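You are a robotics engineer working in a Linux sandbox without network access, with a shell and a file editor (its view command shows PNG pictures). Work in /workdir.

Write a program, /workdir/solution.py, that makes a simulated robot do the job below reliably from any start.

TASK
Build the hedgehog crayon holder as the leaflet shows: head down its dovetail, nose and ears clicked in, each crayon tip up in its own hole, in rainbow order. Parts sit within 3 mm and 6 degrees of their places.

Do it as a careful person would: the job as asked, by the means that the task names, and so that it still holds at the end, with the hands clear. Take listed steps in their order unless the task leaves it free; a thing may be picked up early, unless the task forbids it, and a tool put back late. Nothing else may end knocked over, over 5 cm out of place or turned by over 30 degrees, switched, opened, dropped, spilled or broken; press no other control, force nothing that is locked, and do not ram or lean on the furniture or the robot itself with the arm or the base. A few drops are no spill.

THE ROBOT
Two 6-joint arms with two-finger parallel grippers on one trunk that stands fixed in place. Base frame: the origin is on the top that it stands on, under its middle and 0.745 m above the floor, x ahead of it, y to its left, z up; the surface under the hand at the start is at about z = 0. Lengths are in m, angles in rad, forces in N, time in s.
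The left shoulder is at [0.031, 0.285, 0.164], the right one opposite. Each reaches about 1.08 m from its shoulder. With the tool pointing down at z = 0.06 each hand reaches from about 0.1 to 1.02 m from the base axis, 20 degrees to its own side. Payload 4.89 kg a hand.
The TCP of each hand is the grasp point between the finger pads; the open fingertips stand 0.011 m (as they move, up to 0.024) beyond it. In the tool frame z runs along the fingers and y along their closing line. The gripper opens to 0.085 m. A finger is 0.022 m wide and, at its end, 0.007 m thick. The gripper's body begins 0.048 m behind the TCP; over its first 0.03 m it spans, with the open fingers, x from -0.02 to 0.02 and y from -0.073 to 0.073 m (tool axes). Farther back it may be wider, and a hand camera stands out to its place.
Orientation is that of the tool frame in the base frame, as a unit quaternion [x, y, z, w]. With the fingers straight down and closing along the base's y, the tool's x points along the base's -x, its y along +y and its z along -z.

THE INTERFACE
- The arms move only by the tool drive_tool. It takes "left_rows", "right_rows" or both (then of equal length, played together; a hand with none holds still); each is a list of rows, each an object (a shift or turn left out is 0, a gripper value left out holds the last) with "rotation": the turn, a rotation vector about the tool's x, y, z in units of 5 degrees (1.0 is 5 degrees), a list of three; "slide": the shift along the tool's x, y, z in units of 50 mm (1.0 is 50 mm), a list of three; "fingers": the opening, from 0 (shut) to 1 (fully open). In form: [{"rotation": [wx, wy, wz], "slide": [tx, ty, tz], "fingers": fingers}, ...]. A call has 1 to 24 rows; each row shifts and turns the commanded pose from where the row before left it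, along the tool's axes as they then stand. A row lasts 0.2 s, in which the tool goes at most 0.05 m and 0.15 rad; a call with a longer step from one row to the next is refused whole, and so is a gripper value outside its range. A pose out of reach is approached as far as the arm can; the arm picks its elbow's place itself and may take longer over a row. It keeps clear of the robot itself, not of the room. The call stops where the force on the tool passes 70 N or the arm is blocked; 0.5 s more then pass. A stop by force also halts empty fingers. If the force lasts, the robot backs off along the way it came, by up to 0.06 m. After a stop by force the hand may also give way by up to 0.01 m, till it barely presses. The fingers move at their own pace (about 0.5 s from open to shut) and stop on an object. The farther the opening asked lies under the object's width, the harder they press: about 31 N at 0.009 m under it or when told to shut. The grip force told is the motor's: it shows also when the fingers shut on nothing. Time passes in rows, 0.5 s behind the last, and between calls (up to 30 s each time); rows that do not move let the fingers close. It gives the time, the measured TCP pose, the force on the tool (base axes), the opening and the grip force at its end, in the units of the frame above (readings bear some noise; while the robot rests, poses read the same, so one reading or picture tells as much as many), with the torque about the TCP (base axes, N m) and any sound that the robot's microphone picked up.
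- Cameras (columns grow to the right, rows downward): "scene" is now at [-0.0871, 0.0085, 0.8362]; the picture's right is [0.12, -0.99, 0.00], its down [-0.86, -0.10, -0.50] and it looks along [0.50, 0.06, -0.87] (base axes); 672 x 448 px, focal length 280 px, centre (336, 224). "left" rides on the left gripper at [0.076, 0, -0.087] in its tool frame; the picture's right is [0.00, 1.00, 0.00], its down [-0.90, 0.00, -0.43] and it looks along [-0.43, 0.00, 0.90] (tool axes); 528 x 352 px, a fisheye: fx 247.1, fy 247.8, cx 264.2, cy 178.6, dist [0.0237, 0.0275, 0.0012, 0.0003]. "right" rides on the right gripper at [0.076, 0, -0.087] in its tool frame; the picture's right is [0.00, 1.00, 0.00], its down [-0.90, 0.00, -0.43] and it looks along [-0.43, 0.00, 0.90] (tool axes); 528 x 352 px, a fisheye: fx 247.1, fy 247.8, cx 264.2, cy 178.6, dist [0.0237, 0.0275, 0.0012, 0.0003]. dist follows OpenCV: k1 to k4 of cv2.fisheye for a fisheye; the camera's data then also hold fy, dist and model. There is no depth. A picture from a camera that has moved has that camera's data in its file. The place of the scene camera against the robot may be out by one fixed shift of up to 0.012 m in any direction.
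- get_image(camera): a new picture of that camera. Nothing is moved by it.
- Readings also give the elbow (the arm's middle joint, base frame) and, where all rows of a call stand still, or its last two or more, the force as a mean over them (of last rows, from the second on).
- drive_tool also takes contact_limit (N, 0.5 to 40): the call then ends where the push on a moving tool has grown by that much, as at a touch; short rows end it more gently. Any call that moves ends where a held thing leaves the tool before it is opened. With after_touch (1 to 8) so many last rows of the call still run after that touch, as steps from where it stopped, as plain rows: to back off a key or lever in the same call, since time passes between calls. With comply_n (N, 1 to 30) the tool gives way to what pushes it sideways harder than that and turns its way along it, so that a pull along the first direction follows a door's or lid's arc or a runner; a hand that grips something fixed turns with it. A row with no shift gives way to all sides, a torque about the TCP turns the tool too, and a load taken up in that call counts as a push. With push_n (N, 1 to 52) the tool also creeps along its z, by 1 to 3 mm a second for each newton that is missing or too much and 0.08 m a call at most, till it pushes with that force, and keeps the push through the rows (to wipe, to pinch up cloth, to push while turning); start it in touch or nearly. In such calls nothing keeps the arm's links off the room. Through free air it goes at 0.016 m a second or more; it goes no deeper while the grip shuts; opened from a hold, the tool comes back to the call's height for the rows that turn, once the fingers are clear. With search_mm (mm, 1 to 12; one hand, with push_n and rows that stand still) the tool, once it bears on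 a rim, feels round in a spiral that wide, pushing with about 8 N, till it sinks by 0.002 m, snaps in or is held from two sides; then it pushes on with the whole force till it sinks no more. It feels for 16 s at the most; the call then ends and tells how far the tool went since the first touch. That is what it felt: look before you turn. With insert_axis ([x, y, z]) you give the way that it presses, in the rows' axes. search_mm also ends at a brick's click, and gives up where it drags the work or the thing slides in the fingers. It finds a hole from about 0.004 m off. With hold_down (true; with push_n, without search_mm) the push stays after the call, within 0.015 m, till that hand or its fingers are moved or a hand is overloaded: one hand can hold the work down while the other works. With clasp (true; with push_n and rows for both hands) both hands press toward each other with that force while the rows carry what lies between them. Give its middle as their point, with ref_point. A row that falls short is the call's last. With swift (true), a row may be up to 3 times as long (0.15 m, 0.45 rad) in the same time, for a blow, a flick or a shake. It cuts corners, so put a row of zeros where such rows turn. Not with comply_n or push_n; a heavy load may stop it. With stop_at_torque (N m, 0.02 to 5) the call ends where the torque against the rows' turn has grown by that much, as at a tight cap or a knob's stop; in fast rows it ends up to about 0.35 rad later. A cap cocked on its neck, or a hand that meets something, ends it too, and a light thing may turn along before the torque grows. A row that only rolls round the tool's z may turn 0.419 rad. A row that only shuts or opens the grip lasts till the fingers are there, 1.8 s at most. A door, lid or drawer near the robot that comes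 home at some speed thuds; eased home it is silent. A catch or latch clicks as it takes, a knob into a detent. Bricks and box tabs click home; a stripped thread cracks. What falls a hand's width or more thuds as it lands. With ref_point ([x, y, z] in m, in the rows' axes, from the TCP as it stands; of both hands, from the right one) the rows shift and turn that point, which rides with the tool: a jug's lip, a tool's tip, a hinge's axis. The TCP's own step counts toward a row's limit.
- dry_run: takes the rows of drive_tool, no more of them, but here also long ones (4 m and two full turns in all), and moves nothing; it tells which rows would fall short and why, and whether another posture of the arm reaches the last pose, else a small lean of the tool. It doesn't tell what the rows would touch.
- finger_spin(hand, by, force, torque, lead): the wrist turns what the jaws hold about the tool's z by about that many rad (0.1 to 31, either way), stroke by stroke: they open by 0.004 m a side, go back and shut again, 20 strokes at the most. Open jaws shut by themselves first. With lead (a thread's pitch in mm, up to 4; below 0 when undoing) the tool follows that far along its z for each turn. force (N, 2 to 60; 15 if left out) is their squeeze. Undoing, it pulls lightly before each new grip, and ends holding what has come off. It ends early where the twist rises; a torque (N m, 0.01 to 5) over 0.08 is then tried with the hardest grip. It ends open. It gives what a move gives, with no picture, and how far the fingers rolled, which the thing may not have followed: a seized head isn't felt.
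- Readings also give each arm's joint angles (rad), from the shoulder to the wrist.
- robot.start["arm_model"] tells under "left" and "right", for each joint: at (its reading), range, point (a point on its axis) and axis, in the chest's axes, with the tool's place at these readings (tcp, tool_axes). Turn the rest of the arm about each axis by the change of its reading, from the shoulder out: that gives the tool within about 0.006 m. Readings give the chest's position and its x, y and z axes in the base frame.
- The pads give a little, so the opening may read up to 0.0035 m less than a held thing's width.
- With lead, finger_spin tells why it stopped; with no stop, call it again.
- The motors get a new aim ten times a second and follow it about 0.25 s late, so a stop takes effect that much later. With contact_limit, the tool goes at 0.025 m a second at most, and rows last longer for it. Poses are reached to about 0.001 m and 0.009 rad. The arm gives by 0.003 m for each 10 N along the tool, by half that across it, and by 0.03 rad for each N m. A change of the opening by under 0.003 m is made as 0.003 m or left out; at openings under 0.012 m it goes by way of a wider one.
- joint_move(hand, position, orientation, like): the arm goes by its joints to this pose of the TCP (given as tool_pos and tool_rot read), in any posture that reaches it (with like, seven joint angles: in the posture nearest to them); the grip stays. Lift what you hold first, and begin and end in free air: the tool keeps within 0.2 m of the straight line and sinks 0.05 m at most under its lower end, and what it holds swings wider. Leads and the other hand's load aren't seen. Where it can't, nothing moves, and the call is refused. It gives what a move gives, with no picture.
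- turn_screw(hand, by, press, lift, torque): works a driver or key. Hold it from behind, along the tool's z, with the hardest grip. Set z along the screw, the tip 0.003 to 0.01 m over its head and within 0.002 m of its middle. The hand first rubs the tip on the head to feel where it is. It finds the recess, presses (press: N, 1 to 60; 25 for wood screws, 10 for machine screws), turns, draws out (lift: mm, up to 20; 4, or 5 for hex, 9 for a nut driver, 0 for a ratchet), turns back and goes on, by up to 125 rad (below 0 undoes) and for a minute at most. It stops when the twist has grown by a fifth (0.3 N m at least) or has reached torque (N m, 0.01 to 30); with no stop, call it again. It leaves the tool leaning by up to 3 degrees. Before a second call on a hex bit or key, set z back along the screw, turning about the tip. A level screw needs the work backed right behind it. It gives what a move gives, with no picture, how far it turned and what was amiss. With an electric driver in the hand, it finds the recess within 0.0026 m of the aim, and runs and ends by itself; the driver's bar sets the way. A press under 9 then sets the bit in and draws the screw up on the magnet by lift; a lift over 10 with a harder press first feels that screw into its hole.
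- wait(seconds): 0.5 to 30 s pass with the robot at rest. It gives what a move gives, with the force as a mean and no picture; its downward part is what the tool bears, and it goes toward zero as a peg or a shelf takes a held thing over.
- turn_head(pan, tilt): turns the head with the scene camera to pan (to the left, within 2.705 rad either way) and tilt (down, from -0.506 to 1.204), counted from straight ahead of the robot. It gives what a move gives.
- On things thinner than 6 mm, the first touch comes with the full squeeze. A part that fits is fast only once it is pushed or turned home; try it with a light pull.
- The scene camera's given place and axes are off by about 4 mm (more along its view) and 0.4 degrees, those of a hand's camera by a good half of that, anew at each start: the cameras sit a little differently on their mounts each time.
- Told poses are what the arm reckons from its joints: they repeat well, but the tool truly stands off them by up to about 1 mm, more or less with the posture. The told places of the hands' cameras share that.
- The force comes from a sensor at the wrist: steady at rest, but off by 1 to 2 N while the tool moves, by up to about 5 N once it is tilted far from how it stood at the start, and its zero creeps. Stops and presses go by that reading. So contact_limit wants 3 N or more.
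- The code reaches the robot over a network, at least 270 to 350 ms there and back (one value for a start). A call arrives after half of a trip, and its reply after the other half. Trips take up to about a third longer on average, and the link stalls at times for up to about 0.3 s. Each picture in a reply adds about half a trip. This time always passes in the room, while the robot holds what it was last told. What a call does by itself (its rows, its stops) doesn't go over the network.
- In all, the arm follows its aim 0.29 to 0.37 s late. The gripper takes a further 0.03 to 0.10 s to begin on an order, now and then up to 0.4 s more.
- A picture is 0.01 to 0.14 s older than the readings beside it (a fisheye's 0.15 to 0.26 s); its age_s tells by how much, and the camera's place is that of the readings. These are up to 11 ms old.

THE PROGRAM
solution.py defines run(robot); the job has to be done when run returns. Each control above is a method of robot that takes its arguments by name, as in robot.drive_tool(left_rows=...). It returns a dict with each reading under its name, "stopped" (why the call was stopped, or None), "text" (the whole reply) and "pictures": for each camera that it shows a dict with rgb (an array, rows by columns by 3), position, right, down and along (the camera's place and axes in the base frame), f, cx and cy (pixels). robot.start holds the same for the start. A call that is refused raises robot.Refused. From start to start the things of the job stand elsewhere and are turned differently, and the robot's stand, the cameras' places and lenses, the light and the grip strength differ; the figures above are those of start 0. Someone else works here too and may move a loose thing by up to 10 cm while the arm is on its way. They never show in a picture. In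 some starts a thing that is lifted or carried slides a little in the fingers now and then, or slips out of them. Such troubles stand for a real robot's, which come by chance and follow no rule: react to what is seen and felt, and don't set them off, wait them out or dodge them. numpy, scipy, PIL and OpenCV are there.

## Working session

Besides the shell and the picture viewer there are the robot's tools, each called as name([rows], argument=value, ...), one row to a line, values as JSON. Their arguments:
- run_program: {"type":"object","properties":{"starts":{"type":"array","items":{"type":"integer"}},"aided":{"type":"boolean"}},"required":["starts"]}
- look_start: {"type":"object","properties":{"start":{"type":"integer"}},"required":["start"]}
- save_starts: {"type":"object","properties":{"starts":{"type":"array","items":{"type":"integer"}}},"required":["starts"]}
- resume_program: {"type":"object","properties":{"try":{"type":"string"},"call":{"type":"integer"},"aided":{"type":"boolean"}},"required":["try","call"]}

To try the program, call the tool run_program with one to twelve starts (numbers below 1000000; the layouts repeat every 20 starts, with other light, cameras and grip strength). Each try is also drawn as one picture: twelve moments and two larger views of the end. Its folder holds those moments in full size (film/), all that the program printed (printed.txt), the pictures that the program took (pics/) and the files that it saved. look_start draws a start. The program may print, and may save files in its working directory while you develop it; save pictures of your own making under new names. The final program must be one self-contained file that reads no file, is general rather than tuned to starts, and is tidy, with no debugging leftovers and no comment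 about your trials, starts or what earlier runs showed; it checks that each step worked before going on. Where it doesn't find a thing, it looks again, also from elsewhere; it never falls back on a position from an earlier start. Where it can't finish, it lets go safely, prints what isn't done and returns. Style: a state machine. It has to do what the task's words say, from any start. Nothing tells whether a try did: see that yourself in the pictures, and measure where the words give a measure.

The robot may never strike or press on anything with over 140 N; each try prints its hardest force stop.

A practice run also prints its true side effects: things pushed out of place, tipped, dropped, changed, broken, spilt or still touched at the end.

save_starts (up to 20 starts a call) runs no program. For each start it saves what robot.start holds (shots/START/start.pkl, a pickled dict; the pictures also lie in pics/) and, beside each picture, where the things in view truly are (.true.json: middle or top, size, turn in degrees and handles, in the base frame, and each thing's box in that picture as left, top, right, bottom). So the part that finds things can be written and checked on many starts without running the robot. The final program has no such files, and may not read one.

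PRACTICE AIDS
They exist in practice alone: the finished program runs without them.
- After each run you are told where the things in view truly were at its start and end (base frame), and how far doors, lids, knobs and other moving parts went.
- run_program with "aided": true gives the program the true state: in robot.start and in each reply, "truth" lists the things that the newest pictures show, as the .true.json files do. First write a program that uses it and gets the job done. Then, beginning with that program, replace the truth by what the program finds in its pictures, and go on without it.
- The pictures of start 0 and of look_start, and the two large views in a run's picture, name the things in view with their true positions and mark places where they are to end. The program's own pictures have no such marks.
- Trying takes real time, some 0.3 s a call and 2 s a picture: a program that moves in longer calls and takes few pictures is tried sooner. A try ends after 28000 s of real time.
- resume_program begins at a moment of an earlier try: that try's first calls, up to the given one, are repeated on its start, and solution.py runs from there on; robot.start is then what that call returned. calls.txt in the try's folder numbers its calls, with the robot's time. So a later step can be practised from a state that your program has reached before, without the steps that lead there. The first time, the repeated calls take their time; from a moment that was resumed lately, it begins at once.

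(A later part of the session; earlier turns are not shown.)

```bash
cd /workdir && ls && wc -l src/*.py && cat src/10_math.py src/15_kit.py
```

```text
__pycache__
build.sh
dev
pics
runs
shots
solution.py
src
start0
tab.py
v
   84 src/10_math.py
  113 src/15_kit.py
   89 src/20_view.py
  136 src/30_find.py
  146 src/32_fit.py
  246 src/40_arm.py
  136 src/45_parts.py
  581 src/50_job.py
 1531 total
"""Builds the hedgehog crayon holder: head, nose, ears, then the crayons.

The parts are found with the hand cameras by fitting models of their shapes to
the pictures. Every grasp is planned against these models, and every step is
checked by touch and by sight before the state machine goes on.
"""
import itertools
import math

import cv2
import numpy as np
from scipy.optimize import least_squares, linear_sum_assignment
from scipy.spatial import ConvexHull, cKDTree
from scipy.spatial.transform import Rotation

MM = 1e-3
DEG = math.pi / 180
UP = np.array([0.0, 0.0, 1.0])


# ---------------------------------------------------------------- poses (4 x 4)

def unit(v):
    v = np.asarray(v, float)
    return v / np.maximum(np.linalg.norm(v, axis=-1, keepdims=True), 1e-12)


def frame(rotation=None, position=(0, 0, 0)):
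    pose = np.eye(4)
    pose[:3, :3] = np.eye(3) if rotation is None else rotation
    pose[:3, 3] = position
    return pose


def shift(x=0.0, y=0.0, z=0.0):
    return frame(None, (x, y, z))


def turn(x=0.0, y=0.0, z=0.0):
    """The pose that turns by the rotation vector (x, y, z)."""
    return frame(cv2.Rodrigues(np.array([x, y, z], float))[0])


def inverse(pose):
    return frame(pose[:3, :3].T, -pose[:3, :3].T @ pose[:3, 3])


def carry(pose, points):
    return np.asarray(points) @ pose[:3, :3].T + pose[:3, 3]


def rotation_vector(pose):
    return Rotation.from_matrix(pose[:3, :3]).as_rotvec()


def swing(axis):
    """The shortest rotation vector that takes the vertical to this axis."""
    across = np.cross(UP, axis)
    return unit(across) * math.atan2(np.linalg.norm(across), axis[2])


def level(yaw):
    return np.array([math.cos(yaw), math.sin(yaw), 0.0])


def wrapped(radians):
    return (radians + math.pi) % (2 * math.pi) - math.pi


def heading(vector):
    return math.atan2(vector[1], vector[0])


def pointing(axis, position):
    """The pose at this position that has its z along the axis and its y level."""
    return shift(*position) @ turn(z=heading(axis)) @ turn(y=angle(axis, UP))


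def gap(a, b):
    return float(np.linalg.norm(a[:3, 3] - b[:3, 3]))


def angle(a, b):
    return math.acos(np.clip(unit(a) @ unit(b), -1, 1))


# ---------------------------------------------------------------- the kit's shapes

class Shape:
    """Convex lumps and dark spots (x, y, z, normal, radius), given in millimetres.

    A spot with a zero normal is a ball.
    """

    def __init__(self, lumps, spots=(), spacing=3.0):
        self.lumps = [np.asarray(lump, float) * MM for lump in lumps]
        self.spots = [(np.array(s[:3]) * MM, unit(s[3:6]), s[6] * MM) for s in spots]
        self.skins = [surface(lump, spacing * MM) for lump in self.lumps]
        self.skin = np.concatenate(self.skins)
        self.middle = (self.skin.min(axis=0) + self.skin.max(axis=0)) / 2


class Thing:
    """A shape with its believed pose (None while it is not found); its z under `sunk` is in a hole."""

    def __init__(self, name, shape, pose=None):
        self.name, self.shape, self.pose = name, shape, pose
        self.spots = list(shape.spots)
        self.sunk = -1.0

    @property
    def middle(self):
        return carry(self.pose, self.shape.middle)

    def is_seen(self, score, sights):
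        return score > 0.4


def surface(corners, spacing):
    """Points about this far apart all over a convex lump."""
    points = [corners]
    for a, b, c in corners[ConvexHull(corners).simplices]:
        n = math.ceil(np.linalg.norm([b - a, c - a, c - b], axis=1).max() / spacing * 1.5)
        u, v = np.mgrid[:n + 1, :n + 1].reshape(2, -1, 1) / n
        points.append((a + u * (b - a) + v * (c - a))[(u + v)[:, 0] < 1.001])
    points = np.concatenate(points)
    return points[np.unique(np.round(points / spacing), axis=0, return_index=True)[1]]


def block(x, y, z):
    return np.array(list(itertools.product(x, y, z)), float)


def lathe(*profile):
    """A body of revolution about z from (height, radius) pairs."""
    around = np.arange(32) * math.pi / 16
    return [(r * math.cos(a), r * math.sin(a), z) for z, r in profile for a in around]


def mirrored(points):
    return [(x, side * y, z) for x, y, z in points for side in (1, -1)]


def dome():
    """The hedgehog's body: an ellipsoid, cut flat underneath and in front."""
    points = []
    for t in np.linspace(math.acos(51.5 / 90), math.pi - 0.02, 36):
        s = math.sin(t)
        low = -math.asin(min(1.0, 10 / (48 * s)))
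        points += [(90 * math.cos(t) - 51.5, 56 * s * math.cos(u), 10 + 48 * s * math.sin(u))
                   for u in np.linspace(low, math.pi - low, 36)]
    return points


# Body and head share one frame: on the board, under the mouth of the dovetail,
# x towards the snout and y to the hedgehog's left.
# Crayon holes from head to tail: x, y and z of the rim, and the lean towards the tail.
CRAYON_HOLES = [(-30.85, 18.5, 52.5, -9.0), (-60.5, 18.5, 53.75, 1.3),
                (-89.2, 17.55, 49.8, 12.0), (-115.95, 15.55, 39.5, 23.8)]
HOLE_SPLAY = 14 * DEG
HOLE_DEPTH = 22 * MM
# The leaflet's order: colour, side of the hedgehog, hole.
CRAYON_PLAN = [("pink", -1, 3), ("purple", -1, 2), ("blue", -1, 1), ("teal", -1, 0),
               ("green", 1, 3), ("yellow", 1, 2), ("orange", 1, 1), ("red", 1, 0)]
CRAYON_HUES = {"red": 0, "orange": 18, "yellow": 45, "green": 109, "teal": 182, "blue": 222,
               "purple": 265, "pink": 335}
PEG_HOLES = {"nose": (56.5, 0.0, 16.1), "right ear": (11.1, -13.65, 40.0),
             "left ear": (11.1, 13.65, 40.0)}
STEM_LENGTH = 10.5 * MM
KNOB_LENGTH = 15.5 * MM
KNOB_RADIUS = 7.2 * MM
CRAYON_LENGTH = 88 * MM
CRAYON_RADIUS = 7 * MM
BOARD_TOP = 9 * MM
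BOARD_HALF = np.array([155, 370]) * MM
RACK_DEPTH = 17 * MM
RACK_HOLES = [(x * MM, y * MM) for x in (65, -35) for y in (-156, -202, -248, -294)]

BODY = Shape([dome()], [
    (x, side * y, z, (x + 51.5) / 90 ** 2, side * y / 56 ** 2, (z - 10) / 48 ** 2, 7.6)
    for _, side, hole in CRAYON_PLAN for x, y, z, _ in [CRAYON_HOLES[hole]]], spacing=4)
HEAD = Shape(
    [mirrored([(x, y, z) for x in (0.2, 21.8) for y, z in ((25, 0), (27, 5), (27, 35), (23, 40))]
              + [(44, 12, 0), (44, 14, 5), (44, 14, 17), (44, 4, 23.5)]),
     mirrored([(x, y, z) for x in (39, 60) for y, z in ((9.5, 0), (11.4, 4), (11.4, 11), (7.5, 16))]
              + [(66.5, 5, 0), (66.5, 7, 4), (66.5, 7, 9), (66.5, 3, 13.5)]),
     mirrored([(x, y, z) for x, y in ((0.2, 6.9), (-9.9, 11)) for z in (9.5, 40)])],
    [(*hole, 0, 0, 1, 3.5) for hole in PEG_HOLES.values()]
    + [(32.5, side * 9.55, 32.7, 0, 0, 0, 2.6) for side in (1, -1)])
# A peg's frame is at its shoulder with z towards the knob; a crayon's at its foot.
PEG = Shape([lathe((0, 6.7), (0.6, 7.2), (9.5, 7.2), (12, 6.5), (14, 4.8), (15.2, 2.6), (15.5, 0.5)),
             lathe((-10.5, 2.6), (-9.8, 3.3), (0, 3.3))], spacing=2)
CRAYON = Shape([lathe((0, 6.5), (0.6, 7), (73, 7)), lathe((73, 5.8), (88, 1.8))])
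RACKS = Shape([block(x, (-308, -142), (0, 17)) for x in ((51, 78), (-50, -24))]
              + [block((-40.5, -20.5), (142.5, 258.5), (0, 12))])
LEAFLET = Shape([[(x, y + side, z) for side in (-30, 30) for x, z in ((0, 0), (193, 0), (147, 265))]
                 for y in range(-180, 181, 60)], spacing=8)
```

```bash
cd /workdir && cat src/40_arm.py src/45_parts.py
```

```text
# ---------------------------------------------------------------- the arms

class Trouble(Exception):
    """A step went wrong in a way that a fresh look and another try may mend."""


class Room:
    """What a hand must keep clear of: the given things, the board and the table."""

    def __init__(self, things, board):
        skins = [carry(t.pose, t.shape.skin) for t in things if t.pose is not None]
        self.points = np.concatenate(skins + [np.full((1, 3), 9.0)])
        self.tree = cKDTree(self.points)
        self.board = board

    def floor(self, points):
        if self.board is None:
            return np.full(np.shape(points)[:-1], BOARD_TOP)
        local = carry(inverse(self.board), points)[..., :2]
        return BOARD_TOP * np.all(np.abs(local) < BOARD_HALF + 2 * MM, axis=-1)

    def distance(self, points):
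        return float(self.tree.query(points, distance_upper_bound=0.12)[0].min())

    def around_hand(self, tool, width):
        """The hand's least spare room towards things, and towards the floor."""
        boxes = gripper_boxes(width)
        near = self.points[self.tree.query_ball_point(carry(tool, (0.02, 0, -0.06)), 0.16)]
        local = carry(inverse(tool), near)
        local[:, 1] = np.abs(local[:, 1])
        beyond = np.maximum(boxes[:, None, :3] - local, local - boxes[:, None, 3:6])
        spare = np.linalg.norm(np.maximum(beyond, 0), axis=-1) + np.minimum(beyond.max(axis=-1), 0)
        corners = carry(tool, [block((b[0], b[3]), (-b[4], b[4]), (b[2], b[5])) for b in boxes])
        height = corners[..., 2] - self.floor(corners) - boxes[:, 6:]
        return float((spare - boxes[:, 6:]).min(initial=0.1)), float(height.min())


def row(twist, slide):
    return {"rotation": (twist / (5 * DEG)).tolist(), "slide": (slide / (50 * MM)).tolist()}


class Arm:
    """One arm with its hand and camera."""

    RESOLUTION = 1 * MM
    MARGIN = 0.018
    LINK_ROOM, MAST_ROOM, OTHER_ARM_ROOM = 0.06, 0.10, 0.30
    ROLL_LIMIT = 2.98

    def __init__(self, robot, name):
        self.robot, self.name = robot, name
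        self.reply = robot.start
        self.aim = self.pose
        self.mount = np.zeros(6)
        self.calibrated = False
        self.load = None
        self.grasp = None
        self.snapped = False
        model = robot.start["arm_model"][name]
        joints = np.array(model["point"]) + robot.start["chest position"]
        self.base = joints[0]
        self.shoulder_offset, self.forearm_offset, self.wrist_offset = (
            (joints[i] - self.base) @ unit(model["axis"][1]) for i in (1, 4, 5))
        self.upper_arm, self.forearm = 0.425, 0.392
        self.side = math.copysign(1.0, self.base[1])

    def read(self, key):
        return self.reply[f"{self.name}_{key}"]

    @property
    def pose(self):
        return frame(Rotation.from_quat(self.read("tool_rot")).as_matrix(), self.read("tool_pos"))

    @property
    def width(self):
        return min(self.read("width"), FULL_OPENING)

    @property
    def yaw(self):
        return heading(self.aim[:3, 1]) - math.pi / 2

    # -- kinematics

    def wrist(self, position, along):
        """The wrist's centre, the axis of the elbow and the axis of the fifth joint."""
        centre = position - WRIST_TO_TCP * along
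        out = centre - self.base
        bearing = heading(out) - math.asin(np.clip(self.wrist_offset / np.hypot(*out[:2]), -1, 1))
        hinge = np.array([-math.sin(bearing), math.cos(bearing), 0.0])
        return centre, hinge, unit(np.cross(along, hinge))

    def roll(self, tool):
        fifth = self.wrist(tool[:3, 3], tool[:3, 2])[2]
        return math.atan2(fifth @ tool[:3, 1], -fifth @ tool[:3, 0])

    def rolled(self, position, along, roll):
        fifth = self.wrist(position, along)[2]
        x = np.cross(along, fifth) * -math.sin(roll) - fifth * math.cos(roll)
        return frame(np.c_[x, np.cross(along, x), along], position)

    def links(self, tool):
        """Points along the forearm and the wrist, or None if the pose is out of reach."""
        centre, hinge, fifth = self.wrist(tool[:3, 3], tool[:3, 2])
        knee = centre - 0.1 * fifth
        end = knee + (self.forearm_offset - self.wrist_offset) * hinge
        start = self.base + self.forearm_offset * hinge
        outward = np.cross(hinge, UP)
        reach = np.linalg.norm(end - start)
        if (not 0.22 < reach < 0.79 or (end - start) @ outward < 0.12
                or (centre - start) @ outward < 0.19 or abs(self.roll(tool)) > self.ROLL_LIMIT):
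            return None
        lift = math.acos((reach ** 2 + self.upper_arm ** 2 - self.forearm ** 2)
                         / (2 * reach * self.upper_arm))
        elbow = start + self.upper_arm * carry(turn(*(-lift * hinge)), unit(end - start))
        chain = [(elbow, end), (end - 0.02 * unit(knee - end), knee),
                 (knee - 0.015 * fifth, centre + 0.015 * fifth),
                 (centre - 0.025 * tool[:3, 2], centre + 0.08 * tool[:3, 2])]
        return np.concatenate([np.linspace(a, b, 8) for a, b in chain])

    def fits(self, tool, room):
        """Whether the arm reaches this pose with its links clear."""
        links = self.links(tool)
        return (links is not None and links[:, 2].min() > self.LINK_ROOM + BOARD_TOP
                and np.linalg.norm(links[:, :2], axis=1).min() > self.MAST_ROOM
                and np.linalg.norm(links[:, :2] - self.base[:2] * (1, -1), axis=1).min() > self.OTHER_ARM_ROOM
                and room.distance(links) > self.LINK_ROOM)

    def spare(self, tool, room, width):
        """The least spare room of the hand and its load on the way through the air."""
        spare = min(room.around_hand(tool, width))
        if self.load:
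            skin = carry(tool @ self.grasp, self.load.shape.skin)
            spare = min(spare, room.distance(skin), skin[:, 2].min() - BOARD_TOP)
        return spare

    def line(self, start, goal):
        """Poses from start to goal that never wind the wrist through its stop."""
        ends = [np.r_[t[:3, 3], swing(-t[:3, 2]), self.roll(t)] for t in (start, goal)]
        change = ends[1] - ends[0]
        count = math.ceil(max(gap(start, goal) / 0.02, np.linalg.norm(change[3:]) / 0.1, 1))
        return [self.rolled(x[:3], -turn(*x[3:6])[:3, 2], x[6])
                for x in np.linspace(ends[0], ends[1], count + 1)[1:]]

    def route(self, goal, room, opening):
        """The lowest way up, across and down that keeps clear of things, or None."""
        start, widths = self.aim, (self.width, opening)
        least = [min(self.MARGIN, self.spare(end, room, width) - 1.5 * MM)
                 for end, width in zip((start, goal), widths)]
        for height in np.arange(max(start[2, 3], goal[2, 3]), 0.45, 0.015):
            over = [shift(z=height - end[2, 3]) @ end for end in (start, goal)]
            across = self.line(*over)
            if all(self.spare(pose, room, width) >= self.MARGIN and self.fits(pose, room)
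                   for pose in across for width in set(widths)):
                up, down = self.line(start, over[0]), self.line(over[1], goal)
                if all(self.spare(pose, room, width) >= limit
                       for leg, width, limit in zip((up, down), widths, least) for pose in leg):
                    return up, across, down
        return None

    # -- motion

    def rows(self, poses, step=0.04):
        """The rows that take the aim through these poses."""
        rows = []
        for pose in poses:
            change = inverse(self.aim) @ pose
            twist = rotation_vector(change)
            count = math.ceil(max(gap(self.aim, pose) / step, np.linalg.norm(twist) / 0.14) - 1e-6)
            rows += [row(twist / count, carry(turn(*(-twist * i / count)), change[:3, 3] / count))
                     for i in range(count)]
            self.aim = pose
        return rows

    def drive(self, rows, **options):
        """Plays the rows; tells whether they ended at a touch."""
        for first in range(0, len(rows), 24):
            self.reply = self.robot.drive_tool(**{f"{self.name}_rows": rows[first:first + 24]}, **options)
            self.snapped |= "snap" in self.reply["text"]
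            if self.load:
                self.load.pose = self.pose @ self.grasp
            stopped = self.reply["stopped"]
            if stopped and "as was asked" in stopped:
                return True
            if stopped:
                self.aim = self.pose
                raise Trouble(f"the {self.name} hand was stopped: {stopped}")
        return False

    def glide(self, rows):
        """Plays rows through free air, and takes note of an error that the arm can make good."""
        self.drive(rows + [{}])
        if np.linalg.norm(rotation_vector(inverse(self.aim) @ self.pose)) > 0.8 * DEG:
            self.aim = frame(self.pose[:3, :3], self.aim[:3, 3])
        tip = self.grasp[:3, 3] if self.load else np.zeros(3)
        error = carry(self.pose, tip) - carry(self.aim, tip)
        self.aim = shift(*np.where(np.abs(error) > 0.6 * self.RESOLUTION, error, 0)) @ self.aim
        if np.linalg.norm(error) > 8 * MM:
            raise Trouble(f"the {self.name} hand fell short of its aim")

    def move(self, goal, step=0.012):
        self.glide(self.rows([goal], step))

    def feel(self, start, goal, step, force):
        """Moves from start to goal in short rows; tells whether it met that force on the way."""
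        touched = self.drive(self.rows([start], 4 * MM) + self.rows([goal], step), contact_limit=force)
        if touched:
            way = unit(goal[:3, 3] - start[:3, 3])
            self.aim = shift(*(way * ((self.pose - goal)[:3, 3] @ way))) @ goal
        return touched

    def reaches(self, poses):
        """Asks the robot whether the arm would get through these poses."""
        poses = [self.aim] + poses[::-math.ceil(len(poses) / 24)][::-1]
        steps = [inverse(a) @ b for a, b in zip(poses, poses[1:])]
        rows = [row(rotation_vector(step), step[:3, 3]) for step in steps]
        return "fall short" not in self.robot.dry_run(**{f"{self.name}_rows": rows})["text"]

    def travel(self, goal, room, opening=None):
        """Goes to the goal through free air, setting the opening aloft; tells whether there was a way."""
        legs = self.route(goal, room, self.width if opening is None else opening)
        if not legs or not self.reaches(sum(legs, [])):
            return False
        up, across, down = (self.rows(leg) for leg in legs)
        if opening is not None and abs(opening - self.width) > 2 * MM:
            across += [{} for _ in range(4 - len(across))]
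            across[0]["fingers"] = opening / FULL_OPENING
        self.glide(up + across + down)
        return True

    def set_opening(self, width):
        self.drive([{"fingers": width / FULL_OPENING}])

    def picture(self):
        picture = self.robot.get_image(camera=self.name)["pictures"][self.name]
        return View(self.name, picture, self.mount, self.pose, self.width)


HAND_DOWN = turn(y=math.pi)
CAMERA = np.array([0.076, 0.0, -0.087])


def hand(yaw, pitch=0.0):
    """A hand pointing down, leaning back towards `yaw`, with its camera on the other side."""
    return turn(z=yaw) @ turn(y=pitch) @ HAND_DOWN


# ---------------------------------------------------------------- the parts

LEVEL = (3, 3, 0, 0, 0, 3)


class Hold:
    """A way to hold a part: the tool's pose in its frame, and the widths open and shut."""

    def __init__(self, pose, opening, width):
        self.pose, self.opening, self.width = pose, opening * MM, width * MM

    def spun(self, degrees):
        return Hold(self.pose @ turn(z=degrees * DEG), self.opening / MM, self.width / MM)


def slanted(lean, across, along, opening, width=14):
    """A hold on a round part, leaning from its axis, with the fingertips' edge at this place."""
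    return Hold(shift(across * MM, 0, along * MM) @ hand(0, -lean * DEG) @ shift(z=-fingertip(width * MM)),
                opening, width)


def around(step, stretch, count):
    """Offsets from an expected place, the nearest first; errors along x are `stretch` times as likely."""
    grid = itertools.product(range(-4, 5), repeat=2)
    return step * MM * np.array(sorted(grid, key=lambda p: math.hypot(p[0], stretch * p[1]))[:count])


class Part(Thing):
    """A loose piece and where it belongs: at `seat` in its host, which it leaves along the seat's z."""

    fitting_holds = ()    # holds from which it can be put into its seat
    moving_holds = ()     # holds that only serve to lay it down elsewhere
    spins = np.array([0, 1, -1, 2, -2, 3, -3, 4, -4, 5, -5, 6]) * 30 * DEG    # turns that change nothing
    entry = 0.0           # the height above the seat at which it meets its host
    caught = 0.0          # the height under which it stays in when it is let go
    standoff = 0.0        # how far above the entry it is lined up
    lead_in = (0, 0)      # the offset at which it comes down to the entry
    offsets = ()          # the offsets at which it is then tried
    wriggle = 0.0         # the radius on which it is rubbed round where it sticks at the entry
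    way_out = 0.0         # how far the opened hand backs off
    seated_to = -1.0      # its z under which it is hidden once it is seated
    top = None            # where to press it
    slack = None          # its leeway in the fingers
    play = None           # its leeway in the seat
    clicks = False
    bearing = 17.5 * DEG  # how far off the fingers' line the camera sees well while it is held

    def __init__(self, name, shape, host, seat, spot=None):
        super().__init__(name, shape)
        self.host, self.seat, self.spot = host, seat, spot
        self.leeway = None
        self.placed = self.pressed = self.home = self.reviewed = False
        self.tries = 0

    @property
    def goal(self):
        return self.host.pose @ self.seat

    def resting(self, place, yaw):
        return pointing(level(yaw), place + UP * KNOB_RADIUS) @ shift(*-self.shape.middle)

    def may_be_fitted(self):
        return True


class Head(Part):
    """Its back is laid against the body before it goes down, as the dovetail is widest there."""

    fitting_holds = [Hold(shift(14 * MM, 0, z * MM) @ hand(math.pi), opening, 54)
                     for z in (29, 34, 38) for opening in (72, 64)]
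    moving_holds = [Hold(shift(x * MM, 0, z * MM) @ hand(yaw * DEG, pitch * DEG), opening, width)
                    for x, z, opening, width in ((13, 29, 68, 54), (13, 38, 62, 54), (5, 34, 62, 54),
                                                 (21, 34, 62, 54), (55, 27, 33, 23))
                    for pitch in (0, 20, -20) for yaw in (180, 0)]
    spins = [0.0]
    entry, caught, standoff, way_out = 41.5 * MM, 24 * MM, 18 * MM, 45 * MM
    lead_in = (3 * MM, 0)
    offsets = [(-1.4 * MM, y * MM) for y in (0, 1, -1, 2, -2)]
    top = (10 * MM, 0, 40 * MM)
    slack, play = (2, 0.5, 2, 0, 2, 0.5), (2, 2, 0, 0, 0, 2)
    bearing = 0.0

    def resting(self, place, yaw):
        return shift(*place) @ turn(z=yaw) @ shift(-self.shape.middle[0])


class Peg(Part):
    fitting_holds = [slanted(35, -3.3, 1.7, opening) for opening in (28, 22)]
    moving_holds = [slanted(lean, depth, along, opening).spun(flip)
                    for lean, depth in ((90, 5.5), (90, 3), (70, 2), (110, 2)) for along in (6, 11, 1)
                    for opening in (28, 20) for flip in (0, 180)
                    ] + [slanted(90, 5.5, 2.5, 34, 26).spun(flip) for flip in (90, -90)]
    entry, caught, standoff, way_out = STEM_LENGTH, 7 * MM, 20 * MM, 25 * MM
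    offsets, wriggle = around(1.6, 1.6, 11), 1 * MM
    seated_to, top = -1.5 * MM, (0, 0, KNOB_LENGTH)
    slack, play = (0, 0.3, 2, 0, 0, 0), (0.3, 0.3, 0.1, 0, 0, 0)
    clicks = True

    def is_seen(self, score, sights):
        return score > 0.5

    def may_be_fitted(self):
        """Only from lying flat is its place in the fingers known well enough."""
        return abs(self.pose[2, 2]) < 0.01


class Crayon(Part):
    fitting_holds = [slanted(0, 0, 46, 32), slanted(0, 0, 52, 24)] + [
        slanted(lean, 5.5 - 11 * math.cos(lean * DEG), 52, opening)
        for lean in (45, 55) for opening in (30, 22)]
    moving_holds = [slanted(90, depth, along, opening).spun(flip) for depth in (5.5, 3)
                    for along in (42, 55, 28, 68, 14) for opening in (30, 20) for flip in (0, 180)]
    entry, caught, standoff, way_out = HOLE_DEPTH, 10 * MM, 50 * MM, 55 * MM
    offsets, wriggle = around(1.8, 1.3, 11), 1.2 * MM
    seated_to, top = HOLE_DEPTH, (0, 0, CRAYON_LENGTH)
    slack, play = (0.7, 0.3, 1.5, 0.2, 0.5, 0), (1, 1, 1, 2, 2, 0)

    def colour_error(self, sights):
        return colour_error(colour_at(carry(self.pose, np.outer(np.linspace(0.03, 0.08, 12), UP)), sights), self.name)

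    def is_seen(self, score, sights):
        return score > 0.25 and self.colour_error(sights) < 0.33


def kit(body):
    """The parts in the leaflet's order."""
    head = Head("head", HEAD, body, shift(-0.5 * MM))
    parts = [head] + [Peg(name, PEG, head, shift(*spot[0]) @ turn(z=math.pi), spot)
                      for name, spot in zip(PEG_HOLES, head.spots)]
    for (colour, side, hole), spot in zip(CRAYON_PLAN, body.spots):
        axis = unit([-math.tan(CRAYON_HOLES[hole][3] * DEG), side * math.tan(HOLE_SPLAY), 1])
        seat = shift(*spot[0]) @ turn(*swing(axis)) @ turn(z=math.pi) @ shift(z=-HOLE_DEPTH)
        parts.append(Crayon(colour, CRAYON, body, seat, spot))
    return parts
```

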